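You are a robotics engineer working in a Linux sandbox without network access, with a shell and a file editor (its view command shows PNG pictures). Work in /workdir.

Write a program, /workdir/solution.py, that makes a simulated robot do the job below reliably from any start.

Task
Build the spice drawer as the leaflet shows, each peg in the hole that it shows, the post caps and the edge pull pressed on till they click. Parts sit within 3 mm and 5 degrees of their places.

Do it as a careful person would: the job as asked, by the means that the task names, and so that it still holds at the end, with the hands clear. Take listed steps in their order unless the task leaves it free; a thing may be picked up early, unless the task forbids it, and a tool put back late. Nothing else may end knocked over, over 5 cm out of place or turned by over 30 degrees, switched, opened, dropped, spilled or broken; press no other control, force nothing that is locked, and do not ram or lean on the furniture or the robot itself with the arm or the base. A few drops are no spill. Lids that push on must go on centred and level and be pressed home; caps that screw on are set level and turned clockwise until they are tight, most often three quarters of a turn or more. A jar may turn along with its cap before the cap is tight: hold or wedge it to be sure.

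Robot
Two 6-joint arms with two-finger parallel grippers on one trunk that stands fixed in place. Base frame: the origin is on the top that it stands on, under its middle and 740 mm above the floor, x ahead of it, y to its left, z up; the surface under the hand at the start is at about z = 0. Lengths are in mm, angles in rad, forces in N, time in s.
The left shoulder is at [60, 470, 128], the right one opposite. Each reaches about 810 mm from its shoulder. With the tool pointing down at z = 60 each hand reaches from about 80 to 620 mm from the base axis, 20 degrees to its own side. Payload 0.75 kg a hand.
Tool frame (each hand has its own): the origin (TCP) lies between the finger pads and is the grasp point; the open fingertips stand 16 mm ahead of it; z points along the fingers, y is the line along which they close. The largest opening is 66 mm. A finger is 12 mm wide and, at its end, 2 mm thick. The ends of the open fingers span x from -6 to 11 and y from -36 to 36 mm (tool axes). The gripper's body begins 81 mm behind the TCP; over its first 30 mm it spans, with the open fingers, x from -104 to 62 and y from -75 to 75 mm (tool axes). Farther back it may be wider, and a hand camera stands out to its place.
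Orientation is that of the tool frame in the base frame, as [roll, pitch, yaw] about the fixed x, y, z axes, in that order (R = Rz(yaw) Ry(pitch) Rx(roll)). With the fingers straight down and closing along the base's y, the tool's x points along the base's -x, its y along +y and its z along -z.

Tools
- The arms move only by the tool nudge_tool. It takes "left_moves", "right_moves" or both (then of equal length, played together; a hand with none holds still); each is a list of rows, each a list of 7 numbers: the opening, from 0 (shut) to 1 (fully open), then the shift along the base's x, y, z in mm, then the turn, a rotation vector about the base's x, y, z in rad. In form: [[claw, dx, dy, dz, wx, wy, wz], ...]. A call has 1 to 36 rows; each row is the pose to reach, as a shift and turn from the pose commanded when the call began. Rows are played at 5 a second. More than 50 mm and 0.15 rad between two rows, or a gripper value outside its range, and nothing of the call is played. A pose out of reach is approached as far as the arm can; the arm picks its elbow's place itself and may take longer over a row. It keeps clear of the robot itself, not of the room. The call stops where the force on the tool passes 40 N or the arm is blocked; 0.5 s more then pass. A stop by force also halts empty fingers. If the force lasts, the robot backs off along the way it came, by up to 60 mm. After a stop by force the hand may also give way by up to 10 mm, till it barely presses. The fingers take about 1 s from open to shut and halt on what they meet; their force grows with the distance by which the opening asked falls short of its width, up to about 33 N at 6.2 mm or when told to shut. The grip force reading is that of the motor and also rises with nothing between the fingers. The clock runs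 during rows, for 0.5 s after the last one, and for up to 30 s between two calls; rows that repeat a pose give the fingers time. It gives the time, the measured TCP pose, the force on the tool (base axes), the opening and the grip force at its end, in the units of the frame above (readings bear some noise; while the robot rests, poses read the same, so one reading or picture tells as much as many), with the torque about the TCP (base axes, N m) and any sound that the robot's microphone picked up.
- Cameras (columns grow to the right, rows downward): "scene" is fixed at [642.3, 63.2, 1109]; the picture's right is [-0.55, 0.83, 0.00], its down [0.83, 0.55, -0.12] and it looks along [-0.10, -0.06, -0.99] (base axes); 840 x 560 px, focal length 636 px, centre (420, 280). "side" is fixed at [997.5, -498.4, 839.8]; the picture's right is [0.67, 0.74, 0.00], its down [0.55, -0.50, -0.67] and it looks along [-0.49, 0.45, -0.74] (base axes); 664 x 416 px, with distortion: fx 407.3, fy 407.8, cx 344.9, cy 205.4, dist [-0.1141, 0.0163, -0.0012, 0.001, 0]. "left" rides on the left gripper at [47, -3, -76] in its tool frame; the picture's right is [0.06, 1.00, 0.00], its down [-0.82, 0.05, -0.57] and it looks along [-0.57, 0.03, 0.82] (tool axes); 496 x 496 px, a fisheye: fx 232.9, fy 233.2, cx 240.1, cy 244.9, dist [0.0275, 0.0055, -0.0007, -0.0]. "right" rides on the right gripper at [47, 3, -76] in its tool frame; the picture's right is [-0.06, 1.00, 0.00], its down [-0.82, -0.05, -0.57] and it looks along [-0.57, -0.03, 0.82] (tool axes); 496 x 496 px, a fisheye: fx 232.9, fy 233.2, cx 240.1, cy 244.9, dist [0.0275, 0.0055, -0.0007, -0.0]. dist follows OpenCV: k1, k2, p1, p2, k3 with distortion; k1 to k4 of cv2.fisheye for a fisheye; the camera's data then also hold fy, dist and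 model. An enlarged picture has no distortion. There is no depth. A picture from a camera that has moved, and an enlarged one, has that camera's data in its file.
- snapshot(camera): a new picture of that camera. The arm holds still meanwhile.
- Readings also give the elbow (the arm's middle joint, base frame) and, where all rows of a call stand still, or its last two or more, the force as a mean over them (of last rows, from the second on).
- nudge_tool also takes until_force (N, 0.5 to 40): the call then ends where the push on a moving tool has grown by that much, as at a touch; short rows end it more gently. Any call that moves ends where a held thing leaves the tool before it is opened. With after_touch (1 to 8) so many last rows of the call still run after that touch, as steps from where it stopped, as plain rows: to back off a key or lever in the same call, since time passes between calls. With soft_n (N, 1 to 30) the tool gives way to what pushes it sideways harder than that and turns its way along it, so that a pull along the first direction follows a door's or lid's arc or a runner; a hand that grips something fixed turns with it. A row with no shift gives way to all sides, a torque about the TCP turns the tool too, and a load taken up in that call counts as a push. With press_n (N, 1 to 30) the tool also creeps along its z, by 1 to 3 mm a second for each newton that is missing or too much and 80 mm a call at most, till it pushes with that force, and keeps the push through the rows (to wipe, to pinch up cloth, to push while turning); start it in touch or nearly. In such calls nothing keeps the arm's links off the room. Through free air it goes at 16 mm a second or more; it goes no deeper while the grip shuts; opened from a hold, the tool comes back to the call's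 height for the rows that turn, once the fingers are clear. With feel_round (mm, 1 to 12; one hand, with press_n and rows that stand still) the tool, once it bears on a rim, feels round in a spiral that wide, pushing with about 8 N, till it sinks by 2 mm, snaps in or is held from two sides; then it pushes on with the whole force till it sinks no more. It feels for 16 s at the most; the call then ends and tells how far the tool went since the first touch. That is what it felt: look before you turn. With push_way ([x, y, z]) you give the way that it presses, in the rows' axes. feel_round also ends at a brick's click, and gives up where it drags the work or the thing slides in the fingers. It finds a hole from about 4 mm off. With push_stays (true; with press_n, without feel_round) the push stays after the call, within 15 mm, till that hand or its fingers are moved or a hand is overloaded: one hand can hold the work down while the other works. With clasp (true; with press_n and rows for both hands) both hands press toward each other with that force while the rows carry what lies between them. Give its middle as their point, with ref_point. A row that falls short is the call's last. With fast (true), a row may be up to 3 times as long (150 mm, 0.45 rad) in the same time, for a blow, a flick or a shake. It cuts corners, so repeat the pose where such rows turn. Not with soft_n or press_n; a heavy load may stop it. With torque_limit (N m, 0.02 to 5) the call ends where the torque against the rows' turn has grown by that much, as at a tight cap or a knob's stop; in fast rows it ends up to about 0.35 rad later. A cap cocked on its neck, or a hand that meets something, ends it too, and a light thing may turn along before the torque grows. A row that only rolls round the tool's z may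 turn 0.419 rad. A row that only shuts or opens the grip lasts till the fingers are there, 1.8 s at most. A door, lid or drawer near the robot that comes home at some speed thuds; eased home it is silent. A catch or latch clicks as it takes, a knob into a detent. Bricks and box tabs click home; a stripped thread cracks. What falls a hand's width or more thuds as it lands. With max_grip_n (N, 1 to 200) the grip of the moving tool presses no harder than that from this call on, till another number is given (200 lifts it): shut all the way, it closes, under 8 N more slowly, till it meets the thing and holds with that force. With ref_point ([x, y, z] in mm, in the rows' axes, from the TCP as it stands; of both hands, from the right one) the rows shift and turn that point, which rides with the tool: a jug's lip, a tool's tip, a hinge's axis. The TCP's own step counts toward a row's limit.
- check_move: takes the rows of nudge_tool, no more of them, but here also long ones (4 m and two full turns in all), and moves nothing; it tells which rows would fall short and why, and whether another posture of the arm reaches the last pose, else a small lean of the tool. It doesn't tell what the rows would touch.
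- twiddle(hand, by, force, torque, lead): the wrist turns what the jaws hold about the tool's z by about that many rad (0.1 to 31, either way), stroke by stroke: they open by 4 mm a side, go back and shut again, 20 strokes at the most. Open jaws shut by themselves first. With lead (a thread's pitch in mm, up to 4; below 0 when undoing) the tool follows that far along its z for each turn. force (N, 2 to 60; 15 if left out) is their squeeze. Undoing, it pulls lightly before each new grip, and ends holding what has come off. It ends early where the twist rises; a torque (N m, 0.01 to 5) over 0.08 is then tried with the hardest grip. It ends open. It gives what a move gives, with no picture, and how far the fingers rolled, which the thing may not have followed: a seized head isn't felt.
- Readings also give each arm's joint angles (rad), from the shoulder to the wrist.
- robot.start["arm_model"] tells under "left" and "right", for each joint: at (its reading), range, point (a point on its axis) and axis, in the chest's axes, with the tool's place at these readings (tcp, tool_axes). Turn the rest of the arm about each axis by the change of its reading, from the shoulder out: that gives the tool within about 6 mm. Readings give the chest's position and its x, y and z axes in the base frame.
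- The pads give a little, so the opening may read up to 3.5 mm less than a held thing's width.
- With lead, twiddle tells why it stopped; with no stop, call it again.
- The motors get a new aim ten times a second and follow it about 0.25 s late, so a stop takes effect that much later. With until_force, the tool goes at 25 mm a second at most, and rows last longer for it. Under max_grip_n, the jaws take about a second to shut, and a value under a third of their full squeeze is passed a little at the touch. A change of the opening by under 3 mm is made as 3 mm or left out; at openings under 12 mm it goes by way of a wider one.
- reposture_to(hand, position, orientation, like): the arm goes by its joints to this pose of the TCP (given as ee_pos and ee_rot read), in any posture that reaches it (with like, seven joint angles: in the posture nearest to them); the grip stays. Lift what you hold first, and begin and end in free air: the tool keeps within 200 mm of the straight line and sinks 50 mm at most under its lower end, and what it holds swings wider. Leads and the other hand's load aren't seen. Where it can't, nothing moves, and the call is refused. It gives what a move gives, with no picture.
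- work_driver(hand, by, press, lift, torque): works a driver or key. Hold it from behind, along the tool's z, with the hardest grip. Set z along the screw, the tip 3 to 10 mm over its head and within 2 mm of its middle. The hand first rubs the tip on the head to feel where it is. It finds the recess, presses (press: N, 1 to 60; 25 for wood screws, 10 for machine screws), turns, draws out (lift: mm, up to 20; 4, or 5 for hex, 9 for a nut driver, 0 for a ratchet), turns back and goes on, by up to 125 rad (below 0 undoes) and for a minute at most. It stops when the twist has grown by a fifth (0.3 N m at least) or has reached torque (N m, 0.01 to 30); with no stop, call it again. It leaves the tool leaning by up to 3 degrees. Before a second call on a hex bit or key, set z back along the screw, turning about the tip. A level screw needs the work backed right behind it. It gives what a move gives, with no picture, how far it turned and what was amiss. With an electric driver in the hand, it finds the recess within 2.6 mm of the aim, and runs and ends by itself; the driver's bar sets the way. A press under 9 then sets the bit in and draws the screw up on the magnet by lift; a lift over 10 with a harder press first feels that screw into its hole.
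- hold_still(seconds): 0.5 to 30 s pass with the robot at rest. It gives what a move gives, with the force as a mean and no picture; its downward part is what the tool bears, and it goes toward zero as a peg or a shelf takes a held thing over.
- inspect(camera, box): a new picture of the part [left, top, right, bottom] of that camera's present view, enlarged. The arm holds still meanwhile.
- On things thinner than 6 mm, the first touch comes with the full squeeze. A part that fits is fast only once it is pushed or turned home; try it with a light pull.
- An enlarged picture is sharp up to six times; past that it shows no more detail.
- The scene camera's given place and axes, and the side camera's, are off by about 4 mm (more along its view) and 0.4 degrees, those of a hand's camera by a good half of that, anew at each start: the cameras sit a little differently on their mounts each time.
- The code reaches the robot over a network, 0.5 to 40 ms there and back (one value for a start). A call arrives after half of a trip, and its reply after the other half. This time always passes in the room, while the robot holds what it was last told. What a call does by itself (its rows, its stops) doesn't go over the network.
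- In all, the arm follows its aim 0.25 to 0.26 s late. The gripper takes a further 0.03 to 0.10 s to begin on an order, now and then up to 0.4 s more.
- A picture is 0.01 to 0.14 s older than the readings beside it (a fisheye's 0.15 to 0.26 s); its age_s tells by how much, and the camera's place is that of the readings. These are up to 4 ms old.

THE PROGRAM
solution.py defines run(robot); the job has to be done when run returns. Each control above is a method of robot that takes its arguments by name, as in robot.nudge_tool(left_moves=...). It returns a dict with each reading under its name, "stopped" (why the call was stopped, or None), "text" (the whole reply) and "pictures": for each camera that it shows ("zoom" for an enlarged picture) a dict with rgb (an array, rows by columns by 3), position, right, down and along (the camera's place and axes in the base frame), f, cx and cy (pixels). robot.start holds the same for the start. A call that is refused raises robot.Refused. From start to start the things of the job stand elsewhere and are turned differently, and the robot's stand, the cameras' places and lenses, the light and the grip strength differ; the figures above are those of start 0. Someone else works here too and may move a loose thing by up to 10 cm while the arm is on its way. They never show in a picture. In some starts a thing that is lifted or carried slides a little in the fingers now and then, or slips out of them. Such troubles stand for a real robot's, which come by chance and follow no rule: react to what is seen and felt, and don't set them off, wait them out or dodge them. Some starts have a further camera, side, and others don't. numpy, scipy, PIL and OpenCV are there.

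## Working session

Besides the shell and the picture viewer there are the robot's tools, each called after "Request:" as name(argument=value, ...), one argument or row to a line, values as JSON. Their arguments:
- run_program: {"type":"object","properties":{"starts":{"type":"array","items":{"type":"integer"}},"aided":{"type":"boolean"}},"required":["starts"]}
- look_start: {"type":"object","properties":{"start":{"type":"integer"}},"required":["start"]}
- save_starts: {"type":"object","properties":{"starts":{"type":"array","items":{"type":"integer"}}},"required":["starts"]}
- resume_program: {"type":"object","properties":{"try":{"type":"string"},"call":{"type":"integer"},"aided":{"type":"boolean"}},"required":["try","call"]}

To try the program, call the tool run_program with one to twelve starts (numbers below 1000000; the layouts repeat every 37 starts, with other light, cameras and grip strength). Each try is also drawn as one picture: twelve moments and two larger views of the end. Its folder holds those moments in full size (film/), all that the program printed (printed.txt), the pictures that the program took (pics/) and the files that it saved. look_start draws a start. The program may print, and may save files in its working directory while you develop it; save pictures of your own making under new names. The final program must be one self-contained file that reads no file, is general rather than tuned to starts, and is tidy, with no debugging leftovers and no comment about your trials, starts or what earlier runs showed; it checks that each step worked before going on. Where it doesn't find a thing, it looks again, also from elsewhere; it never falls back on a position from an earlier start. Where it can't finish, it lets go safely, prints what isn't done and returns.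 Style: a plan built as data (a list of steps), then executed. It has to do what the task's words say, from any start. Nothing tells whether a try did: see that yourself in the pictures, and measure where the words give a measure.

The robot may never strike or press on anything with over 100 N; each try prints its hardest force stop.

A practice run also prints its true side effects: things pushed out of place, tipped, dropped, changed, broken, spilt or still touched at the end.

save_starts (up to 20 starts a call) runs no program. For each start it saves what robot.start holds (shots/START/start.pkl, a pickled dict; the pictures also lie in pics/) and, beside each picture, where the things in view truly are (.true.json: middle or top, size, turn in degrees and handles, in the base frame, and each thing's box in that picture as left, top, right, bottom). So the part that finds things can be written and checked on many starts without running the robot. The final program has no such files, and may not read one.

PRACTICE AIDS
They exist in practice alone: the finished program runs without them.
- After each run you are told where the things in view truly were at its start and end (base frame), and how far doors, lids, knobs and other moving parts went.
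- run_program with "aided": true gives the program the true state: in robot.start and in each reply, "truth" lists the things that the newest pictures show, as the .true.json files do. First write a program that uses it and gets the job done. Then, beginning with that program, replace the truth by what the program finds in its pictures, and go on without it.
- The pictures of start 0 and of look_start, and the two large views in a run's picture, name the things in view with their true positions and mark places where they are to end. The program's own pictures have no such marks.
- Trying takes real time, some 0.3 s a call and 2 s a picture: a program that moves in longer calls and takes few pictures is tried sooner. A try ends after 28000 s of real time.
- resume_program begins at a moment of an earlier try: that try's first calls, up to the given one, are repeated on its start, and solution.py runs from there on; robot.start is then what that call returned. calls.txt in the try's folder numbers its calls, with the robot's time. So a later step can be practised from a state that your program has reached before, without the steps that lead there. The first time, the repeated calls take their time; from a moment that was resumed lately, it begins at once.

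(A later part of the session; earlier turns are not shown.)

Request:
run_program(
  starts=[126,127,128,129,130,131,132,133,134,135,136,137],
  aided=true,
)

```text
start 126: the program ran to its end; ended at 2539 s after 1655 calls; force stops 0; side effects: none; picture: runs/057_start126/film.png
truly, at the start (base frame, mm): drawer bottom middle [450.0, -88.0, 11.0], turned 91.0 degrees; corner post middle [360.0, 144.0, 52.0], turned 90.0 degrees; corner post middle [360.0, 198.0, 52.0], turned 90.0 degrees; corner post middle [360.0, 252.0, 52.0], turned 90.0 degrees; corner post middle [360.0, 306.0, 52.0], turned 90.0 degrees; jar peg middle [622.0, 55.0, 34.0], turned -40.0 degrees; jar peg middle [430.0, 198.0, 41.0], turned 90.0 degrees; jar peg middle [430.0, 252.0, 41.0], turned 90.0 degrees; jar peg middle [226.0, 198.0, 34.0], turned -98.0 degrees; short divider middle [575.0, -460.0, 36.0], turned 90.0 degrees; short divider middle [575.0, -310.0, 36.0], turned 90.0 degrees; long divider middle [522.0, -385.0, 36.0], turned 90.0 degrees; plain side panel middle [475.0, -385.0, 44.0], turned 90.0 degrees; ribbed side panel middle [427.0, -385.0, 44.0], turned 90.0 degrees; back panel middle [377.0, -385.0, 44.0], turned 90.0 degrees; oak front panel middle [322.0, -385.0, 44.0], turned 90.0 degrees
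truly, at the end (base frame, mm): drawer bottom middle [433.0, -87.0, 11.0], turned 89.0 degrees; corner post middle [327.0, 43.0, 55.0], turned -91.0 degrees; corner post middle [323.0, -214.0, 55.0], turned -1.0 degrees; corner post middle [543.0, 39.0, 55.0], turned 177.0 degrees; corner post middle [539.0, -217.0, 55.0], turned 89.0 degrees; jar peg middle [500.0, -58.0, 44.0], turned -22.0 degrees; jar peg middle [368.0, -22.0, 44.0], turned -90.0 degrees; jar peg middle [412.0, -56.0, 44.0], turned -168.0 degrees; jar peg middle [456.0, 11.0, 44.0], turned 6.0 degrees; short divider middle [397.0, -151.0, 49.0], turned 89.0 degrees; short divider middle [467.0, -152.0, 49.0], turned 89.0 degrees; long divider middle [430.0, -90.0, 49.0], turned 179.0 degrees; plain side panel middle [434.0, 41.0, 57.0], turned 179.0 degrees; ribbed side panel middle [431.0, -213.0, 57.0], turned 179.0 degrees; back panel middle [327.0, -86.0, 57.0], turned 89.0 degrees; oak front panel middle [538.0, -89.0, 57.0], turned 89.0 degrees
Trying again, as the cap isn't where it was.
Trying again, as the cap is the other way round in the fingers.
Trying again, as there is no way to get the cap to its place.
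reached 99

start 127: the program ran to its end; ended at 2602 s after 1714 calls; force stops 0; side effects: none; picture: runs/057_start127/film.png
truly, at the start (base frame, mm): drawer bottom middle [490.0, -52.0, 11.0], turned 89.0 degrees; corner post middle [410.0, 144.0, 52.0], turned 90.0 degrees; corner post middle [410.0, 198.0, 52.0], turned 90.0 degrees; corner post middle [410.0, 252.0, 52.0], turned 90.0 degrees; corner post middle [410.0, 306.0, 52.0], turned 90.0 degrees; jar peg middle [642.0, -37.0, 34.0], turned 166.0 degrees; jar peg middle [480.0, 198.0, 41.0], turned 90.0 degrees; jar peg middle [480.0, 252.0, 41.0], turned 90.0 degrees; jar peg middle [322.0, 183.0, 34.0], turned 52.0 degrees; short divider middle [625.0, -460.0, 36.0], turned 90.0 degrees; short divider middle [625.0, -310.0, 36.0], turned 90.0 degrees; long divider middle [572.0, -385.0, 36.0], turned 90.0 degrees; plain side panel middle [525.0, -385.0, 44.0], turned 90.0 degrees; ribbed side panel middle [477.0, -385.0, 44.0], turned 90.0 degrees; back panel middle [427.0, -385.0, 44.0], turned 90.0 degrees; oak front panel middle [372.0, -385.0, 44.0], turned 90.0 degrees
truly, at the end (base frame, mm): drawer bottom middle [472.0, -62.0, 11.0], turned 80.0 degrees; corner post middle [387.0, 83.0, 55.0], turned -100.0 degrees; corner post middle [343.0, -170.0, 55.0], turned -10.0 degrees; corner post middle [600.0, 45.0, 55.0], turned 170.0 degrees; corner post middle [556.0, -207.0, 55.0], turned 80.0 degrees; jar peg middle [542.0, -44.0, 44.0], turned -157.0 degrees; jar peg middle [418.0, 12.0, 44.0], turned 96.0 degrees; jar peg middle [455.0, -29.0, 44.0], turned 174.0 degrees; jar peg middle [510.0, 31.0, 44.0], turned 126.0 degrees; short divider middle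 [495.0, -131.0, 49.0], turned 80.0 degrees; short divider middle [426.0, -119.0, 49.0], turned 80.0 degrees; long divider middle [468.0, -65.0, 49.0], turned 170.0 degrees; plain side panel middle [493.0, 64.0, 57.0], turned 170.0 degrees; ribbed side panel middle [450.0, -186.0, 57.0], turned 170.0 degrees; back panel middle [367.0, -45.0, 57.0], turned 80.0 degrees; oak front panel middle [575.0, -81.0, 57.0], turned 80.0 degrees
Trying again, as a move of the right arm was cut short (stopped in row 30 (right hand): the held thing left the tool; the commanded pose is now the measured one).
Trying again, as the cap is the other way round in the fingers.
reached 99

start 128: the program ran to its end; ended at 2589 s after 1707 calls; force stops 0; side effects: none; picture: runs/057_start128/film.png
truly, at the start (base frame, mm): drawer bottom middle [493.0, -23.0, 11.0], turned 97.0 degrees; corner post middle [410.0, 194.0, 52.0], turned 90.0 degrees; corner post middle [410.0, 248.0, 52.0], turned 90.0 degrees; corner post middle [410.0, 302.0, 52.0], turned 90.0 degrees; corner post middle [410.0, 356.0, 52.0], turned 90.0 degrees; jar peg middle [685.0, 110.0, 34.0], turned 117.0 degrees; jar peg middle [480.0, 248.0, 41.0], turned 90.0 degrees; jar peg middle [480.0, 302.0, 41.0], turned 90.0 degrees; jar peg middle [464.0, 476.0, 34.0], turned -92.0 degrees; short divider middle [625.0, -410.0, 36.0], turned 90.0 degrees; short divider middle [625.0, -260.0, 36.0], turned 90.0 degrees; long divider middle [572.0, -335.0, 36.0], turned 90.0 degrees; plain side panel middle [525.0, -335.0, 44.0], turned 90.0 degrees; ribbed side panel middle [477.0, -335.0, 44.0], turned 90.0 degrees; back panel middle [427.0, -335.0, 44.0], turned 90.0 degrees; oak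 front panel middle [372.0, -335.0, 44.0], turned 90.0 degrees
truly, at the end (base frame, mm): drawer bottom middle [475.0, -45.0, 11.0], turned 78.0 degrees; corner post middle [394.0, 102.0, 55.0], turned -102.0 degrees; corner post middle [343.0, -149.0, 55.0], turned -12.0 degrees; corner post middle [606.0, 58.0, 55.0], turned 167.0 degrees; corner post middle [554.0, -192.0, 55.0], turned 78.0 degrees; jar peg middle [545.0, -29.0, 44.0], turned 106.0 degrees; jar peg middle [423.0, 31.0, 44.0], turned 79.0 degrees; jar peg middle [459.0, -11.0, 44.0], turned -177.0 degrees; jar peg middle [516.0, 47.0, 44.0], turned 6.0 degrees; short divider middle [427.0, -101.0, 49.0], turned 79.0 degrees; short divider middle [495.0, -115.0, 49.0], turned 79.0 degrees; long divider middle [470.0, -47.0, 49.0], turned 169.0 degrees; plain side panel middle [500.0, 80.0, 57.0], turned 168.0 degrees; ribbed side panel middle [448.0, -168.0, 57.0], turned 168.0 degrees; back panel middle [370.0, -24.0, 57.0], turned 78.0 degrees; oak front panel middle [578.0, -66.0, 57.0], turned 78.0 degrees
reached 99

start 129: the program ran to its end; ended at 1832 s after 1025 calls; force stops 0; side effects: none; picture: runs/057_start129/film.png
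truly, at the start (base frame, mm): drawer bottom middle [478.0, -45.0, 11.0], turned 88.0 degrees; corner post middle [410.0, 194.0, 52.0], turned 90.0 degrees; corner post middle [410.0, 248.0, 52.0], turned 90.0 degrees; corner post middle [410.0, 302.0, 52.0], turned 90.0 degrees; corner post middle [410.0, 356.0, 52.0], turned 90.0 degrees; jar peg middle [628.0, -83.0, 34.0], turned -65.0 degrees; jar peg middle [480.0, 248.0, 41.0], turned 90.0 degrees; jar peg middle [480.0, 302.0, 41.0], turned 90.0 degrees; jar peg middle [682.0, 263.0, 34.0], turned -118.0 degrees; short divider middle [625.0, -410.0, 36.0], turned 90.0 degrees; short divider middle [625.0, -260.0, 36.0], turned 90.0 degrees; long divider middle [572.0, -335.0, 36.0], turned 90.0 degrees; plain side panel middle [525.0, -335.0, 44.0], turned 90.0 degrees; ribbed side panel middle [477.0, -335.0, 44.0], turned 90.0 degrees; back panel middle [427.0, -335.0, 44.0], turned 90.0 degrees; oak front panel middle [314.0, -393.0, 35.0], turned -67.0 degrees
truly, at the end (base frame, mm): drawer bottom middle [474.0, 14.0, 11.0], turned 88.0 degrees; corner post middle [586.0, 139.0, 55.0], turned 179.0 degrees; corner post middle [362.0, -110.0, 55.0], turned -1.0 degrees; corner post middle [370.0, 145.0, 55.0], turned -92.0 degrees; corner post middle [578.0, -117.0, 55.0], turned 88.0 degrees; jar peg middle [541.0, 42.0, 44.0], turned 11.0 degrees; jar peg middle [410.0, 80.0, 44.0], turned 91.0 degrees; jar peg middle [453.0, 45.0, 44.0], turned -152.0 degrees; jar peg middle [499.0, 112.0, 44.0], turned 132.0 degrees; short divider middle [625.0, -410.0, 36.0], turned 90.0 degrees; short divider middle [625.0, -260.0, 36.0], turned 90.0 degrees; long divider middle [572.0, -335.0, 36.0],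 turned 90.0 degrees; plain side panel middle [478.0, 142.0, 57.0], turned 178.0 degrees; ribbed side panel middle [470.0, -111.0, 57.0], turned 178.0 degrees; back panel middle [427.0, -335.0, 44.0], turned 90.0 degrees; oak front panel middle [260.0, -371.0, 35.0], turned -60.0 degrees
Trying again, as things aren't where they were.
Trying again, as there is no way to get the oak front panel to its place.
Trying again, as there is no way to get the oak front panel to its place.
Trying again, as there is no way to get the oak front panel to its place.
Trying again, as there is no way to get the oak front panel to its place.
Trying again, as there is no way to get the oak front panel to its place.
Trying again, as there is no way to get the oak front panel to its place.
Trying again, as there is no way to get the oak front panel to its place.
self)
                   ~~~~~^^^^^^^^^^^^^^^^^^^^^^^^^^^^^^^^^^^^^^^^^^^^^^^^^^^^^^^^^^^^^^^^^^^^^^^^^^^^
  File "solution.py", line 2085, in fetch
    raise NoWay(f"there is no way to get the {step.kind.name} to its place")
<run_path>.NoWay: there is no way to get the oak front panel to its place

start 130: the program ran to its end; ended at 2634 s after 1705 calls; force stops 0; side effects: none; picture: runs/057_start130/film.png
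truly, at the start (base frame, mm): drawer bottom middle [498.0, -59.0, 11.0], turned 86.0 degrees; corner post middle [410.0, 144.0, 52.0], turned 90.0 degrees; corner post middle [410.0, 198.0, 52.0], turned 90.0 degrees; corner post middle [410.0, 252.0, 52.0], turned 90.0 degrees; corner post middle [410.0, 306.0, 52.0], turned 90.0 degrees; jar peg middle [334.0, 264.0, 34.0], turned -151.0 degrees; jar peg middle [480.0, 198.0, 41.0], turned 90.0 degrees; jar peg middle [480.0, 252.0, 41.0], turned 90.0 degrees; jar peg middle [663.0, 55.0, 34.0], turned 154.0 degrees; short divider middle [625.0, -460.0, 36.0], turned 90.0 degrees; short divider middle [625.0, -310.0, 36.0], turned 90.0 degrees; long divider middle [572.0, -385.0, 36.0], turned 90.0 degrees; plain side panel middle [525.0, -385.0, 44.0], turned 90.0 degrees; ribbed side panel middle [477.0, -385.0, 44.0], turned 90.0 degrees; back panel middle [427.0, -385.0, 44.0], turned 90.0 degrees; oak front panel middle [372.0, -385.0, 44.0], turned 90.0 degrees
truly, at the end (base frame, mm): drawer bottom middle [472.0, -60.0, 11.0], turned 76.0 degrees; corner post middle [397.0, 90.0, 55.0], turned -104.0 degrees; corner post middle [336.0, -159.0, 55.0], turned -14.0 degrees; corner post middle [607.0, 39.0, 55.0], turned 165.0 degrees; corner post middle [546.0, -210.0, 55.0], turned 76.0 degrees; jar peg middle [516.0, 30.0, 44.0], turned 118.0 degrees; jar peg middle [423.0, 18.0, 44.0], turned 111.0 degrees; jar peg middle [457.0, -25.0, 44.0], turned 153.0 degrees; jar peg middle [543.0, -46.0, 44.0], turned 148.0 degrees; short divider middle [490.0, -131.0, 49.0], turned 77.0 degrees; short divider middle [422.0, -114.0, 49.0], turned 77.0 degrees; long divider middle [468.0, -62.0, 49.0],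 turned 166.0 degrees; plain side panel middle [501.0, 65.0, 57.0], turned 167.0 degrees; ribbed side panel middle [442.0, -182.0, 57.0], turned 166.0 degrees; back panel middle [368.0, -36.0, 57.0], turned 76.0 degrees; oak front panel middle [574.0, -85.0, 57.0], turned 76.0 degrees
reached 99

start 131: the program ran to its end; ended at 3783 s after 2479 calls; force stops 0; side effects: dr pull is still touched; picture: runs/057_start131/film.png
truly, at the start (base frame, mm): drawer bottom middle [532.0, -59.0, 11.0], turned 81.0 degrees; corner post middle [410.0, 144.0, 52.0], turned 90.0 degrees; corner post middle [410.0, 198.0, 52.0], turned 90.0 degrees; corner post middle [410.0, 252.0, 52.0], turned 90.0 degrees; corner post middle [410.0, 306.0, 52.0], turned 90.0 degrees; jar peg middle [528.0, 427.0, 34.0], turned -108.0 degrees; jar peg middle [480.0, 198.0, 41.0], turned 90.0 degrees; jar peg middle [480.0, 252.0, 41.0], turned 90.0 degrees; jar peg middle [338.0, 241.0, 34.0], turned -131.0 degrees; short divider middle [625.0, -460.0, 36.0], turned 90.0 degrees; short divider middle [625.0, -310.0, 36.0], turned 90.0 degrees; long divider middle [572.0, -385.0, 36.0], turned 90.0 degrees; plain side panel middle [525.0, -385.0, 44.0], turned 90.0 degrees; ribbed side panel middle [477.0, -385.0, 44.0], turned 90.0 degrees; back panel middle [427.0, -385.0, 44.0], turned 90.0 degrees; oak front panel middle [211.0, -445.0, 35.0], turned 112.0 degrees
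truly, at the end (base frame, mm): drawer bottom middle [479.0, -84.0, 11.0], turned 80.0 degrees; corner post middle [395.0, 61.0, 55.0], turned -100.0 degrees; corner post middle [350.0, -191.0, 55.0], turned -10.0 degrees; corner post middle [608.0, 23.0, 55.0], turned 168.0 degrees; corner post middle [563.0, -229.0, 55.0], turned 82.0 degrees; jar peg middle [518.0, 9.0, 44.0], turned -63.0 degrees; jar peg middle [425.0, -9.0, 44.0], turned 125.0 degrees; jar peg middle [463.0, -50.0, 44.0], turned 157.0 degrees; jar peg middle [550.0, -66.0, 44.0], turned -167.0 degrees; short divider middle [502.0, -154.0, 49.0], turned 80.0 degrees; short divider middle [433.0, -141.0, 49.0], turned 80.0 degrees; long divider middle [475.0, -86.0, 49.0], turned 170.0 degrees; plain side panel middle [501.0, 42.0, 57.0], turned 170.0 degrees; ribbed side panel middle [457.0, -208.0, 57.0], turned 170.0 degrees; back panel middle [375.0, -66.0, 57.0], turned 80.0 degrees; oak front panel middle [583.0, -102.0, 57.0], turned -100.0 degrees
Trying again, as things aren't where they were.
Trying again, as the oak front panel is the other way round in the fingers.
Trying again, as the edge pull didn't slip over its seat.
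Trying again, as the edge pull didn't slip over its seat.
Trying again, as the edge pull didn't slip over its seat.
Trying again, as the edge pull didn't go home.
Trying again, as the edge pull can't be fitted as it lies in the fingers.
Trying again, as the edge pull didn't slip over its seat.
Trying again, as the edge pull didn't slip over its seat.
, in pull_on
    hook_over(job, end - UP * job.step.ledges[0], slant)
    ~~~~~~~~~^^^^^^^^^^^^^^^^^^^^^^^^^^^^^^^^^^^^^^^^^^^
  File "solution.py", line 2419, in hook_over
    raise Snag(f"the {job.part.kind.name} didn't slip over its seat")
<run_path>.Snag: the edge pull didn't slip over its seat

start 132: the program ran to its end; ended at 2355 s after 1495 calls; force stops 0; side effects: none; picture: runs/057_start132/film.png
truly, at the start (base frame, mm): drawer bottom middle [453.0, -67.0, 11.0], turned 84.0 degrees; corner post middle [350.0, 155.0, 52.0], turned 89.0 degrees; corner post middle [350.0, 209.0, 52.0], turned 89.0 degrees; corner post middle [351.0, 263.0, 52.0], turned 89.0 degrees; corner post middle [352.0, 317.0, 52.0], turned 89.0 degrees; jar peg middle [617.0, 71.0, 34.0], turned 175.0 degrees; jar peg middle [420.0, 207.0, 41.0], turned 89.0 degrees; jar peg middle [421.0, 261.0, 41.0], turned 89.0 degrees; jar peg middle [175.0, 171.0, 34.0], turned 133.0 degrees; short divider middle [575.0, -460.0, 36.0], turned 90.0 degrees; short divider middle [575.0, -310.0, 36.0], turned 90.0 degrees; long divider middle [522.0, -385.0, 36.0], turned 90.0 degrees; plain side panel middle [475.0, -385.0, 44.0], turned 90.0 degrees; ribbed side panel middle [427.0, -385.0, 44.0], turned 90.0 degrees; back panel middle [377.0, -385.0, 44.0], turned 90.0 degrees; oak front panel middle [322.0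, -385.0, 44.0], turned 90.0 degrees
truly, at the end (base frame, mm): drawer bottom middle [430.0, -76.0, 11.0], turned 88.0 degrees; corner post middle [533.0, -209.0, 55.0], turned 88.0 degrees; corner post middle [326.0, 56.0, 55.0], turned -92.0 degrees; corner post middle [317.0, -201.0, 55.0], turned -2.0 degrees; corner post middle [542.0, 47.0, 55.0], turned 177.0 degrees; jar peg middle [455.0, 21.0, 44.0], turned 71.0 degrees; jar peg middle [366.0, -10.0, 44.0], turned 88.0 degrees; jar peg middle [409.0, -46.0, 44.0], turned -47.0 degrees; jar peg middle [497.0, -49.0, 44.0], turned -105.0 degrees; short divider middle [392.0, -139.0, 49.0], turned 88.0 degrees; short divider middle [462.0, -142.0, 49.0], turned 88.0 degrees; long divider middle [426.0, -79.0, 49.0], turned 178.0 degrees; plain side panel middle [434.0, 51.0, 57.0], turned 178.0 degrees; ribbed side panel middle [424.0, -202.0, 57.0], turned 178.0 degrees; back panel middle [324.0, -73.0, 57.0], turned 88.0 degrees; oak front panel middle [535.0, -81.0, 57.0], turned 88.0 degrees
reached 99

start 133: the program ran to its end; ended at 2448 s after 1590 calls; force stops 0; side effects: none; picture: runs/057_start133/film.png
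truly, at the start (base frame, mm): drawer bottom middle [452.0, -69.0, 11.0], turned 91.0 degrees; corner post middle [360.0, 144.0, 52.0], turned 90.0 degrees; corner post middle [360.0, 198.0, 52.0], turned 90.0 degrees; corner post middle [360.0, 252.0, 52.0], turned 90.0 degrees; corner post middle [360.0, 306.0, 52.0], turned 90.0 degrees; jar peg middle [385.0, 376.0, 34.0], turned -98.0 degrees; jar peg middle [430.0, 198.0, 41.0], turned 90.0 degrees; jar peg middle [430.0, 252.0, 41.0], turned 90.0 degrees; jar peg middle [288.0, 399.0, 34.0], turned 14.0 degrees; short divider middle [575.0, -460.0, 36.0], turned 90.0 degrees; short divider middle [575.0, -310.0, 36.0], turned 90.0 degrees; long divider middle [522.0, -385.0, 36.0], turned 90.0 degrees; plain side panel middle [475.0, -385.0, 44.0], turned 90.0 degrees; ribbed side panel middle [427.0, -385.0, 44.0], turned 90.0 degrees; back panel middle [377.0, -385.0, 44.0], turned 90.0 degrees; oak front panel middle [197.0, -428.0, 35.0], turned -73.0 degrees
truly, at the end (base frame, mm): drawer bottom middle [431.0, -79.0, 11.0], turned 88.0 degrees; corner post middle [533.0, -211.0, 55.0], turned 88.0 degrees; corner post middle [328.0, 54.0, 55.0], turned -92.0 degrees; corner post middle [317.0, -202.0, 55.0], turned -2.0 degrees; corner post middle [544.0, 45.0, 55.0], turned 176.0 degrees; jar peg middle [498.0, -51.0, 44.0], turned -39.0 degrees; jar peg middle [367.0, -12.0, 44.0], turned 88.0 degrees; jar peg middle [410.0, -48.0, 44.0], turned -135.0 degrees; jar peg middle [456.0, 19.0, 44.0], turned 93.0 degrees; short divider middle [392.0, -141.0, 49.0], turned 88.0 degrees; short divider middle [462.0, -144.0, 49.0], turned 88.0 degrees; long divider middle [427.0, -81.0, 49.0], turned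 178.0 degrees; plain side panel middle [435.0, 49.0, 57.0], turned 178.0 degrees; ribbed side panel middle [425.0, -204.0, 57.0], turned 178.0 degrees; back panel middle [325.0, -75.0, 57.0], turned 88.0 degrees; oak front panel middle [535.0, -84.0, 57.0], turned 88.0 degrees
Trying again, as the oak front panel lies the other way round.
Trying again, as the oak front panel lies the other way round.
reached 99

start 134: the program ran to its end; ended at 2363 s after 1489 calls; force stops 0; side effects: none; picture: runs/057_start134/film.png
truly, at the start (base frame, mm): drawer bottom middle [477.0, -12.0, 11.0], turned 94.0 degrees; corner post middle [405.0, 199.0, 52.0], turned 90.0 degrees; corner post middle [406.0, 253.0, 52.0], turned 90.0 degrees; corner post middle [406.0, 307.0, 52.0], turned 90.0 degrees; corner post middle [407.0, 361.0, 52.0], turned 90.0 degrees; jar peg middle [585.0, 490.0, 34.0], turned -168.0 degrees; jar peg middle [476.0, 252.0, 41.0], turned 89.0 degrees; jar peg middle [476.0, 306.0, 41.0], turned 89.0 degrees; jar peg middle [636.0, 23.0, 34.0], turned 56.0 degrees; short divider middle [625.0, -410.0, 36.0], turned 90.0 degrees; short divider middle [625.0, -260.0, 36.0], turned 90.0 degrees; long divider middle [572.0, -335.0, 36.0], turned 90.0 degrees; plain side panel middle [525.0, -335.0, 44.0], turned 90.0 degrees; ribbed side panel middle [477.0, -335.0, 44.0], turned 90.0 degrees; back panel middle [427.0, -335.0, 44.0], turned 90.0 degrees; oak front panel middle [250.0, -367.0, 35.0], turned -58.0 degrees
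truly, at the end (base frame, mm): drawer bottom middle [462.0, -8.0, 11.0], turned 106.0 degrees; corner post middle [529.0, 146.0, 55.0], turned -164.0 degrees; corner post middle [394.0, -161.0, 55.0], turned 16.0 degrees; corner post middle [321.0, 85.0, 55.0], turned -74.0 degrees; corner post middle [601.0, -100.0, 55.0], turned 107.0 degrees; jar peg middle [455.0, 93.0, 44.0], turned -100.0 degrees; jar peg middle [380.0, 35.0, 44.0], turned -116.0 degrees; jar peg middle [432.0, 15.0, 44.0], turned -149.0 degrees; jar peg middle [516.0, 40.0, 44.0], turned 30.0 degrees; short divider middle [445.0, -79.0, 49.0], turned 107.0 degrees; short divider middle [513.0, -60.0, 49.0], turned 107.0 degrees; long divider middle [459.0, -11.0, 49.0], turned -163.0 degrees; plain side panel middle [425.0, 115.0, 57.0], turned -163.0 degrees; ribbed side panel middle [496.0, -129.0, 57.0], turned -164.0 degrees; back panel middle [360.0, -38.0, 57.0], turned 106.0 degrees; oak front panel middle [562.0, 23.0, 57.0], turned 106.0 degrees
reached 99

start 135: the program ran to its end; ended at 2335 s after 1532 calls; force stops 0; side effects: none; picture: runs/057_start135/film.png
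truly, at the start (base frame, mm): drawer bottom middle [487.0, -64.0, 11.0], turned 95.0 degrees; corner post middle [410.0, 144.0, 52.0], turned 90.0 degrees; corner post middle [410.0, 198.0, 52.0], turned 90.0 degrees; corner post middle [410.0, 252.0, 52.0], turned 90.0 degrees; corner post middle [410.0, 306.0, 52.0], turned 90.0 degrees; jar peg middle [222.0, 248.0, 34.0], turned 150.0 degrees; jar peg middle [480.0, 198.0, 41.0], turned 90.0 degrees; jar peg middle [480.0, 252.0, 41.0], turned 90.0 degrees; jar peg middle [661.0, 380.0, 34.0], turned -41.0 degrees; short divider middle [625.0, -460.0, 36.0], turned 90.0 degrees; short divider middle [625.0, -310.0, 36.0], turned 90.0 degrees; long divider middle [572.0, -385.0, 36.0], turned 90.0 degrees; plain side panel middle [525.0, -385.0, 44.0], turned 90.0 degrees; ribbed side panel middle [477.0, -385.0, 44.0], turned 90.0 degrees; back panel middle [427.0, -385.0, 44.0], turned 90.0 degrees; oak front panel middle [372.0, -385.0, 44.0], turned 90.0 degrees
truly, at the end (base frame, mm): drawer bottom middle [460.0, -63.0, 11.0], turned 84.0 degrees; corner post middle [366.0, 76.0, 55.0], turned -96.0 degrees; corner post middle [338.0, -179.0, 55.0], turned -6.0 degrees; corner post middle [581.0, 52.0, 55.0], turned 172.0 degrees; corner post middle [553.0, -203.0, 55.0], turned 84.0 degrees; jar peg middle [529.0, -41.0, 44.0], turned -73.0 degrees; jar peg middle [401.0, 8.0, 44.0], turned 96.0 degrees; jar peg middle [441.0, -31.0, 44.0], turned 173.0 degrees; jar peg middle [492.0, 32.0, 44.0], turned -24.0 degrees; short divider middle [487.0, -131.0, 49.0], turned 84.0 degrees; short divider middle [417.0, -123.0, 49.0], turned 84.0 degrees; long divider middle [456.0, -66.0, 49.0], turned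 174.0 degrees; plain side panel middle [473.0, 64.0, 57.0], turned 174.0 degrees; ribbed side panel middle [445.0, -188.0, 57.0], turned 174.0 degrees; back panel middle [354.0, -52.0, 57.0], turned 84.0 degrees; oak front panel middle [564.0, -76.0, 57.0], turned 84.0 degrees
reached 99

start 136: the program ran to its end; ended at 2429 s after 1549 calls; force stops 0; side effects: none; picture: runs/057_start136/film.png
truly, at the start (base frame, mm): drawer bottom middle [461.0, -82.0, 11.0], turned 86.0 degrees; corner post middle [360.0, 144.0, 52.0], turned 90.0 degrees; corner post middle [360.0, 198.0, 52.0], turned 90.0 degrees; corner post middle [360.0, 252.0, 52.0], turned 90.0 degrees; corner post middle [360.0, 306.0, 52.0], turned 90.0 degrees; jar peg middle [528.0, 92.0, 34.0], turned -85.0 degrees; jar peg middle [430.0, 198.0, 41.0], turned 90.0 degrees; jar peg middle [430.0, 252.0, 41.0], turned 90.0 degrees; jar peg middle [200.0, 325.0, 34.0], turned 163.0 degrees; short divider middle [575.0, -460.0, 36.0], turned 90.0 degrees; short divider middle [575.0, -310.0, 36.0], turned 90.0 degrees; long divider middle [522.0, -385.0, 36.0], turned 90.0 degrees; plain side panel middle [475.0, -385.0, 44.0], turned 90.0 degrees; ribbed side panel middle [427.0, -385.0, 44.0], turned 90.0 degrees; back panel middle [377.0, -385.0, 44.0], turned 90.0 degrees; oak front panel middle [322.0, -385.0, 44.0], turned 90.0 degrees
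truly, at the end (base frame, mm): drawer bottom middle [436.0, -94.0, 11.0], turned 88.0 degrees; corner post middle [332.0, 38.0, 55.0], turned -92.0 degrees; corner post middle [324.0, -219.0, 55.0], turned -2.0 degrees; corner post middle [548.0, 31.0, 55.0], turned 178.0 degrees; corner post middle [540.0, -225.0, 55.0], turned 88.0 degrees; jar peg middle [503.0, -65.0, 44.0], turned -132.0 degrees; jar peg middle [372.0, -27.0, 44.0], turned -104.0 degrees; jar peg middle [415.0, -63.0, 44.0], turned -151.0 degrees; jar peg middle [461.0, 4.0, 44.0], turned -116.0 degrees; short divider middle [398.0, -157.0, 49.0], turned 88.0 degrees; short divider middle [468.0, -159.0, 49.0], turned 88.0 degrees; long divider middle [432.0, -97.0, 49.0], turned 178.0 degrees; plain side panel middle [439.0, 34.0, 57.0], turned 178.0 degrees; ribbed side panel middle [431.0, -219.0, 57.0], turned 178.0 degrees; back panel middle [330.0, -91.0, 57.0], turned 88.0 degrees; oak front panel middle [541.0, -98.0, 57.0], turned 88.0 degrees
reached 99

start 137: the program ran to its end; ended at 2778 s after 1815 calls; force stops 0; side effects: none; picture: runs/057_start137/film.png
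truly, at the start (base frame, mm): drawer bottom middle [538.0, -14.0, 11.0], turned 86.0 degrees; corner post middle [410.0, 194.0, 52.0], turned 90.0 degrees; corner post middle [410.0, 248.0, 52.0], turned 90.0 degrees; corner post middle [410.0, 302.0, 52.0], turned 90.0 degrees; corner post middle [410.0, 356.0, 52.0], turned 90.0 degrees; jar peg middle [428.0, 438.0, 34.0], turned -106.0 degrees; jar peg middle [480.0, 248.0, 41.0], turned 90.0 degrees; jar peg middle [480.0, 302.0, 41.0], turned 90.0 degrees; jar peg middle [289.0, 277.0, 34.0], turned 110.0 degrees; short divider middle [625.0, -410.0, 36.0], turned 90.0 degrees; short divider middle [625.0, -260.0, 36.0], turned 90.0 degrees; long divider middle [572.0, -335.0, 36.0], turned 90.0 degrees; plain side panel middle [525.0, -335.0, 44.0], turned 90.0 degrees; ribbed side panel middle [478.0, -335.0, 44.0], turned 90.0 degrees; back panel middle [428.0, -335.0, 44.0], turned 90.0 degrees; oak front panel middle [372.0, -335.0, 44.0], turned 90.0 degrees
truly, at the end (base frame, mm): drawer bottom middle [509.0, -16.0, 11.0], turned 66.0 degrees; corner post middle [462.0, 145.0, 55.0], turned -114.0 degrees; corner post middle [358.0, -89.0, 55.0], turned -24.0 degrees; corner post middle [659.0, 58.0, 55.0], turned 154.0 degrees; corner post middle [555.0, -177.0, 55.0], turned 66.0 degrees; jar peg middle [569.0, 65.0, 44.0], turned -39.0 degrees; jar peg middle [474.0, 70.0, 44.0], turned 97.0 degrees; jar peg middle [501.0, 21.0, 44.0], turned 171.0 degrees; jar peg middle [581.0, -15.0, 44.0], turned 158.0 degrees; short divider middle [450.0, -60.0, 49.0], turned 66.0 degrees; short divider middle [514.0, -89.0, 49.0], turned 66.0 degrees; long divider middle [504.0, -17.0, 49.0], turned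 156.0 degrees; plain side panel middle [560.0, 101.0, 57.0], turned 156.0 degrees; ribbed side panel middle [457.0, -130.0, 57.0], turned 156.0 degrees; back panel middle [411.0, 27.0, 57.0], turned 66.0 degrees; oak front panel middle [604.0, -59.0, 57.0], turned 66.0 degrees
Trying again, as the fingers didn't close on the long divider.
Trying again, as the long divider can't be made out in the fingers.
Trying again, as the long divider can't be made out in the fingers.
reached 99
```

```bash
cd /workdir; for r in runs/057*; do grep -n "marks\|TROUBLE\|lay aside" $r/log.txt | cut -c1-90 | sed "s/^/${r#runs/057_start} /" | head -14; done
```

```text
126 783:TROUBLE the cap isn't where it was call 1359
126 797:  marks cap [ -0.  -27.8]
126 807:  marks cap [-0.  -6.8]
126 812:  marks cap [-0.  12.2]
126 813:TROUBLE the cap is the other way round in the fingers call 1400
126 828:TROUBLE there is no way to get the cap to its place call 1422
126 843:  marks cap [ -0.  -23.8]
126 853:  marks cap [ -0.  -31.7]
126 858:  marks cap [ -0.  -32.2]
127 62:TROUBLE a move of the right arm was cut short (stopped in row 30 (right hand): the held
127 77:  marks cap [-0. 11.]
127 133:  marks cap [-0.  -0.5]
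127 137:  marks cap [ -0.  -26.1]
127 842:  marks cap [ -0.  -34.8]
127 847:  marks cap [-0.  -9.9]
127 899:  marks cap [-0.   4.7]
127 905:  marks cap [-0.  20.4]
127 906:TROUBLE the cap is the other way round in the fingers call 1517
129 24:  marks oak front panel [-0.  12.8 -1.9 20.2]
129 93:TROUBLE things aren't where they were call 148
129 453:  lay aside oak front panel 16 -0.642575805029798
129 455:  marks oak front panel [ 24.2  -9.8  18.5 -14.5]
129 461:TROUBLE there is no way to get the oak front panel to its place call 819
129 475:  lay aside oak front panel 16 -0.642575805029798
129 477:  marks oak front panel [  8.9  -6.6   8.4 -13.4]
129 483:TROUBLE there is no way to get the oak front panel to its place call 848
129 497:  lay aside oak front panel 16 -0.642575805029798
129 499:  marks oak front panel [  5.5  -5.3  11.1 -14.8]
129 505:TROUBLE there is no way to get the oak front panel to its place call 877
129 519:  lay aside oak front panel 16 -0.642575805029798
129 521:  marks oak front panel [  7.7  -7.9   6.9 -13.4]
129 527:TROUBLE there is no way to get the oak front panel to its place call 906
130 112:  marks cap [ -0.  -18.9]
130 118:  marks cap [-8.  -4.5]
130 857:  marks cap [ -0. -15.]
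130 862:  marks cap [-0.   9.1]
130 948:  marks cap [ -0.  -18.1]
130 954:  marks cap [ -0.  -13.6]
130 959:  marks cap [-0.   1.5]
131 19:  marks oak front panel [ -0.  -10.3  -0.3  -9.8]
131 83:TROUBLE things aren't where they were call 145
131 458:  marks oak front panel [  5.4 -14.6  11.   -8.4]
131 463:  marks oak front panel [ 41.5 -10.1  55.5 -14. ]
131 464:TROUBLE the oak front panel is the other way round in the fingers call 857
131 1008:TROUBLE the edge pull didn't slip over its seat call 1765
131 1075:TROUBLE the edge pull didn't slip over its seat call 1863
131 1144:TROUBLE the edge pull didn't slip over its seat call 1963
131 1218:TROUBLE the edge pull didn't go home call 2069
131 1259:TROUBLE the edge pull can't be fitted as it lies in the fingers call 2126
131 1342:TROUBLE the edge pull didn't slip over its seat call 2273
131 1412:TROUBLE the edge pull didn't slip over its seat call 2375
131 1483:TROUBLE the edge pull didn't slip over its seat call 2478
132 112:  marks cap [ -0.  -16.5]
132 781:  marks cap [ -0.  -24.2]
132 786:  marks cap [ -0.  -15.8]
133 18:  marks oak front panel [-0.  11.9 -0.  12.5]
133 457:  marks oak front panel [ 6.2 -6.2 16.2 -3.4]
133 458:TROUBLE the oak front panel lies the other way round call 817
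133 474:  marks oak front panel [ 10.7 -13.3  24.5 -20.8]
133 475:TROUBLE the oak front panel lies the other way round call 833
133 491:  marks oak front panel [ 7.7 -6.3 16.5 -3.5]
133 497:  marks oak front panel [84.9 -3.2 23.4 -0.5]
134 25:  marks oak front panel [ 0.6  9.1 -0.5 11.9]
134 427:  marks oak front panel [15.2 -6.4  5.5 -9.1]
134 437:  marks oak front panel [ 54.9 -12.9  18.6 -23.3]
136 114:  marks cap [ -0. -29.]
136 804:  marks cap [ -0.  -21.5]
136 809:  marks cap [ -0.  -15.5]
137 668:TROUBLE the fingers didn't close on the long divider call 1159
137 684:TROUBLE the long divider can't be made out in the fingers call 1180
137 700:TROUBLE the long divider can't be made out in the fingers call 1214
```

```bash
cd /workdir && grep -n "stance\|follow drawer\|STEP\|TROUBLE\|route" runs/057_start129/log.txt | cut -c1-170 | awk '{k=$0; sub(/^[0-9]*:/,"",k); print}' | grep -v "follow drawer bottom 0... \[ *-\?0\.[0-9]* *-\?0\." | tail -42
```

```text
319: route 0.0 [410.2 296.6  19. ] [('l', array([ 0. , -0.4, 38.3]), 'h-90 p0.26 r0')]
345:STEP 10 the drawer within reach
346:  stance [-15.8 -35.7   0.    0.    0.   12.2] 6.8 room 10.0 as is 39.5
347:  stance [-24.7 -72.   -0.    0.    0.   -8.8] 6.8 room 9.4 as is 53.3
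348:  stance [-25.1 -60.    0.    0.    0.   -8.8] 6.8 room 10.0 as is 39.1
350:STEP 11 the ribbed side panel at (0, -128) on the drawer bottom
355: route 0.1 [ 474.9 -340.9    9. ] [('r', array([-4.1, -0. , 54.8]), 'h0 p0.39 r1')]
397:STEP 12 the plain side panel at (0, 128) on the drawer bottom
402: route 2.8 [ 525.  -341.1    9. ] [('r', array([-21.2,   0. ,  53.5]), 'h-0 p0.65 r1'), ('l', array([20.7, -0. , 54.2]), 'h180 p0.52 r1')]
447:STEP 13 the oak front panel at (108, 0) on the drawer bottom
458:  stance [-15.6 -35.7   0.    0.    0.  -14.8] 8.6 room 10.0 as is 53.6
459:  stance [-24.9 -60.   -0.    0.    0.   -8.8] 8.1 room 10.0 as is 53.3
460:  stance [-15.6 -35.7   0.    0.    0.  -14.8] 8.1 room 10.0 as is 53.9
461:TROUBLE there is no way to get the oak front panel to its place call 819
480:  stance [-24.7 -72.   -0.    0.    0.   -8.8] 7.9 room 9.2 as is 53.3
481:  stance [-15.7 -35.8   0.    0.    0.  -14.8] 7.7 room 10.0 as is 53.4
482:  stance [-15.7 -35.8   0.    0.    0.  -14.8] 8.0 room 10.0 as is 53.7
483:TROUBLE there is no way to get the oak front panel to its place call 848
502:  stance [-25.4 -48.    0.    0.    0.   -8.8] 9.5 room 10.0 as is 53.6
503:  stance [-24.7 -72.   -0.    0.    0.   -8.8] 9.2 room 9.2 as is 53.4
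504:  stance [-15.7 -35.8   0.    0.    0.  -14.8] 7.6 room 10.0 as is 53.4
505:TROUBLE there is no way to get the oak front panel to its place call 877
524:  stance [-15.7 -35.8   0.    0.    0.  -14.8] 7.9 room 10.0 as is 53.7
525:  stance [-25.7 -36.    0.    0.    0.   -8.8] 11.2 room 10.0 as is 53.9
526:  stance [-15.7 -35.8   0.    0.    0.  -14.8] 8.0 room 10.0 as is 53.7
527:TROUBLE there is no way to get the oak front panel to its place call 906
546:  stance [-24.7 -72.   -0.    0.    0.   -8.8] 7.8 room 9.2 as is 53.6
547:  stance [-15.7 -35.8   0.    0.    0.  -14.8] 7.7 room 10.0 as is 53.7
548:  stance [-15.7 -35.8   0.    0.    0.  -14.8] 8.0 room 10.0 as is 54.3
549:TROUBLE there is no way to get the oak front panel to its place call 935
568:  stance [-15.7 -35.8   0.    0.    0.  -14.8] 8.1 room 10.0 as is 53.6
569:  stance [-15.7 -35.8   0.    0.    0.  -14.8] 8.0 room 10.0 as is 53.6
570:  stance [-24.7 -72.   -0.    0.    0.   -8.8] 7.8 room 9.1 as is 53.0
571:TROUBLE there is no way to get the oak front panel to its place call 966
590:  stance [-24.7 -72.   -0.    0.    0.   -8.8] 8.0 room 9.2 as is 53.1
591:  stance [-15.7 -35.8   0.    0.    0.  -14.8] 7.8 room 10.0 as is 53.4
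592:  stance [-15.7 -35.8   0.    0.    0.  -14.8] 7.7 room 10.0 as is 53.1
593:TROUBLE there is no way to get the oak front panel to its place call 995
612:  stance [-24.7 -72.   -0.    0.    0.   -8.8] 8.2 room 9.2 as is 53.4
613:  stance [-24.7 -72.   -0.    0.    0.   -8.8] 8.3 room 9.2 as is 53.5
614:  stance [-24.7 -72.   -0.    0.    0.   -8.8] 7.9 room 9.2 as is 53.9
615:TROUBLE there is no way to get the oak front panel to its place call 1024
```

```bash
cd /workdir && for r in runs/056*; do echo ${r#runs/056_start} $(grep "marks \(cap\|edge\|post\)" $r/log.txt | sed 's/  marks //; s/  */ /g; s/edge pull/pull/' | head -9 | tr '\n' ' ') | cut -c1-260; done; sed -n 779,783p runs/057_start126/log.txt | cut -c1-200;  sed -n 793,796p runs/057_start126/log.txt | cut -c1-200; sed -n 662,668p runs/057_start137/log.txt | cut -c1-200;  sed -n 681,684p runs/057_start137/log.txt | cut -c1-250; sed -n 73,78p runs/057_start127/log.txt | cut -c1-200; sed -n 450,451p runs/057_start129/log.txt | cut -c1-100
```

```text
100 pull [23.8 34.6 32.5 23.5]
89 post [48.5 -0. 45.6 92.3] post [76.3 44.6 -0. -0. ] post [94.3 72.3 -0. 8.2] cap [ -0. -29.8]
90 cap [-0. -2.7] pull [ 22.8 -0.2 22.2 -22.5] pull [-0. -0. -0. -0.] pull [ 76.5 -8.1 -23.1 -74.4]
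91 post [ 37.3 -0. -13.7 15.7] cap [ -0. -24.8] cap [-0. 1.3] cap [-0. 22.7]
92 post [26.7 -0. 30.3 56.7] cap [-10.8 -0. ]
93 post [40.9 -0. 20.8 22.8] post [26.5 2.8 0.9 20.6] post [ 60.9 -20.3 -122.8 -68.8] pull [ 22.3 -0.5 -1. -26. ] pull [ 34.8 24.2 -0.8 -36.3] pull [ -5.1 -24.9 -39.3 -18.2] pull [ -5.5 -23.8 -37.1 -20.1] pull [ -5.3 -23. -38.5 -17.3] pull [ -5.2 -23.9 -12.4 -
94 post [ 39.2 -0. -11.7 28.3] cap [ -0. -11.3]
95 post [-45.6 -7.1 -0. -38.5] post [ 0.5 -61.2 -62.2 1.1] post [138.9 93.8 -64.2 -41.3] cap [ -0. -21.]
96 cap [-0. 6.2] cap [-0. -6.7]
97 post [40.8 -0. 22.3 62.5] post [95.3 95.5 -0. -0. ] post [103.1 60.2 -0. 69.2] cap [ -0. -34.] cap [-0. -5.] cap [-0. 24.]
98 cap [ -0. -34.] cap [-0. -3.5] cap [-0. -7.1]
99 cap [-0. -5.9] cap [ -0. -29.3] cap [ -0. -37.4]
  follow tray 0.82 [-0.  0.  0.  0.  0. -0.] 
 route 4.3 [500.8 196.5  27.1] [('l', array([ 0. ,  3.5, 10.7]), 'h-90 p0.92 r0')]
  #246 hand l drawer 0.82/201 cap 0.78/200 [-0.1 -0.8 -0.  -1.7  0.   0. ] caml [-0.6 -0.7 -3.6 -0.3  0.4  0.5]
  #247 hand l drawer 0.58/155 cap 0.10/213 [ 1.1 -3.4  0.1 -0.2  0.  -0.1] caml [-1.   0.9  1.   0.7 -0.1  0.1]
TROUBLE the cap isn't where it was call 1359
  #254 above cap 0.55/277 [ 0.  -0.1 -0.  -0.   0.  -0. ]
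  #255 fit scene 0.45/125 [508.6 278.2  33.3  87.9  22.7  25.1]
  #256 fit scene 0.56/134 [ 504.6  285.    33.3   31.4 -111.1 -110.6]
  #257 fit scene 0.84/164 [509.1 277.5  27.1   1.8  -1.   30.4]
  #212 hand r drawer 0.72/84 long 0.82/493 [0.2 0.  0.  0.1 0.  0. ] err[ 3.8 -3.1  0. ] camr [ 1.3 -0.1 -2.7  0.  -0.2  0. ]
  #213 hand r drawer 0.79/66 long 0.77/529 [ 0.1 -0.   0.  -0.   0.  -0. ] err[ 3.8 -3.   0. ] camr [ 0.  -0.5 -1.  -0.1 -0.1 -0.1]
  closed r 4.8 off [ 1.8  0.7 -2.1  0.   0.2 -0.1] F 32.5
  #214 hand l long 0.61/425 [-0.1 -0.5 -0.3 -0.8 -0.1 -0. ] err[ -9.4 -12.3  25.6]
  #215 hand l long 0.57/446 [-0.  -0.  -0.1 -0.5 -0.  -0.2] err[ -9.3 -12.1  26.2]
  closed l 0.0 off [ 0.8 -0.1 -1.3 -0.3  0.2 -0. ] F 24.7
TROUBLE the fingers didn't close on the long divider call 1159
  follow drawer bottom 0.80 [ 0. -0.  0. -0.  0.  0.] from home [-28.4  -2.4   0.   -0.   -0.  -20. ]
  watch 4.3 [108.3 188.   42.6] y [0.9 0.2 0.3]
  #225 hand r l long 0.44/741 [ -5.2  -0.5 -11.7   0.   -1.7   0. ] err[-2.9 -3.8 17.9]
TROUBLE the long divider can't be made out in the fingers call 1180
  #41 above peg 0.73/193 [-0.1  0.   0.   0.   0.   0. ] err[-0.8  8.1 -0.9]
  #42 fit scene 0.52/143 [ 242.8 -360.2   14.2   66.8   75.1   72.4]
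  #43 fit scene 0.55/143 [ 238.4 -359.4   14.3   70.1  -63.3  -63.7]
  #44 fit scene 0.66/166 [ 248.  -361.4    8.     0.9   -1.2    6.3]
  marks cap [-0. 11.]
  #45 fit scene 0.92/706 [488.1 -45.3  22.    0.   -0.   -0.9]
  watch 2.5 [-98.8 -56.3 126.8] y [ 0.9  0.4 -0.1]
  #163 hand r drawer 0.65/70 camr [ 0.7 -0.1 -0.6 -0.1  0.1 -0.2]
```

```bash
cd /workdir && wc -l src/*.py && cat bd.sh && cat exp/run.py && ls
```

```text
   262 src/arm.py
    98 src/cam.py
   236 src/carry.py
   277 src/cell.py
    81 src/devhooks.py
   125 src/find.py
   214 src/fit.py
   162 src/geo.py
   136 src/kinds.py
   126 src/main.py
   151 src/plan.py
   213 src/shapes.py
   283 src/survey.py
   513 src/work.py
  2877 total
#!/bin/bash
# dev build: bd.sh RUNFILE [RESUME_PKL] [LAST]
cd /workdir; { cat src/{geo,cam,shapes,fit,find,kinds,plan,arm,cell,survey,carry,work,main,devhooks}.py; echo "RESUME='$2'; LAST=${3:-99}"; cat exp/$1.py; } > solution.py; python3 -m py_compile solution.py

def run(robot):
    try:
        if RESUME: cell,extra=restore(robot,RESUME); holes,first=extra['holes'],extra['next']
        else:
            cell=Cell(robot); holes=take_stock(cell); first=0; checkpoint(cell,'00',holes=holes,next=0)
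            log('holes',holes); log('things',*[(t.kind.name,apply(t.T,t.kind.shape.middle)) for t in cell.things if t.kind in (PEG_KIND,FRONT_KIND)])
        steps=plan(holes)
        for step in steps[:first]:
            if isinstance(step,Step): step.part=min([t for t in cell.things if t.kind is step.kind and t.fitted],key=lambda t:gap(t.local,step.place)[0])
            else: step.done=True
        def first_undone(): return next((i for i,s in enumerate(steps) if not s.done),99)
        for _ in range(30):
            i=first_undone()
            if i>=LAST: break
            log('STEP',i,steps[i])
            insist(cell,advance,steps)
            checkpoint(cell,'%02d'%first_undone(),holes=holes,next=first_undone())
        print('reached',first_undone())
    except Exception: log(traceback.format_exc()); print(traceback.format_exc()[-300:])
    pickle.dump(MISSES,open('misses.pkl','wb'))
__pycache__
b.sh
bd.sh
be.sh
big.py
caps.py
caps2.py
crop.py
dev.py
dims.py
e1.py
ed.py
exp
f.sh
hk.py
last
lean.py
lf.py
lg.sh
m1.py
m2.py
mont.py
pg.py
pics
pk.py
pk2.py
py
row.py
rp.py
runs
sc.py
sc2.py
see.py
shots
sl.py
solution.py
src
src_027
src_033
src_035
src_036
src_037
src_040
src_041b
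src_051
src_057
start0
sub.py
t.sh
t1.py
t2.py
t3.py
t4.py
tr.py
v
vv.py
why.py
```

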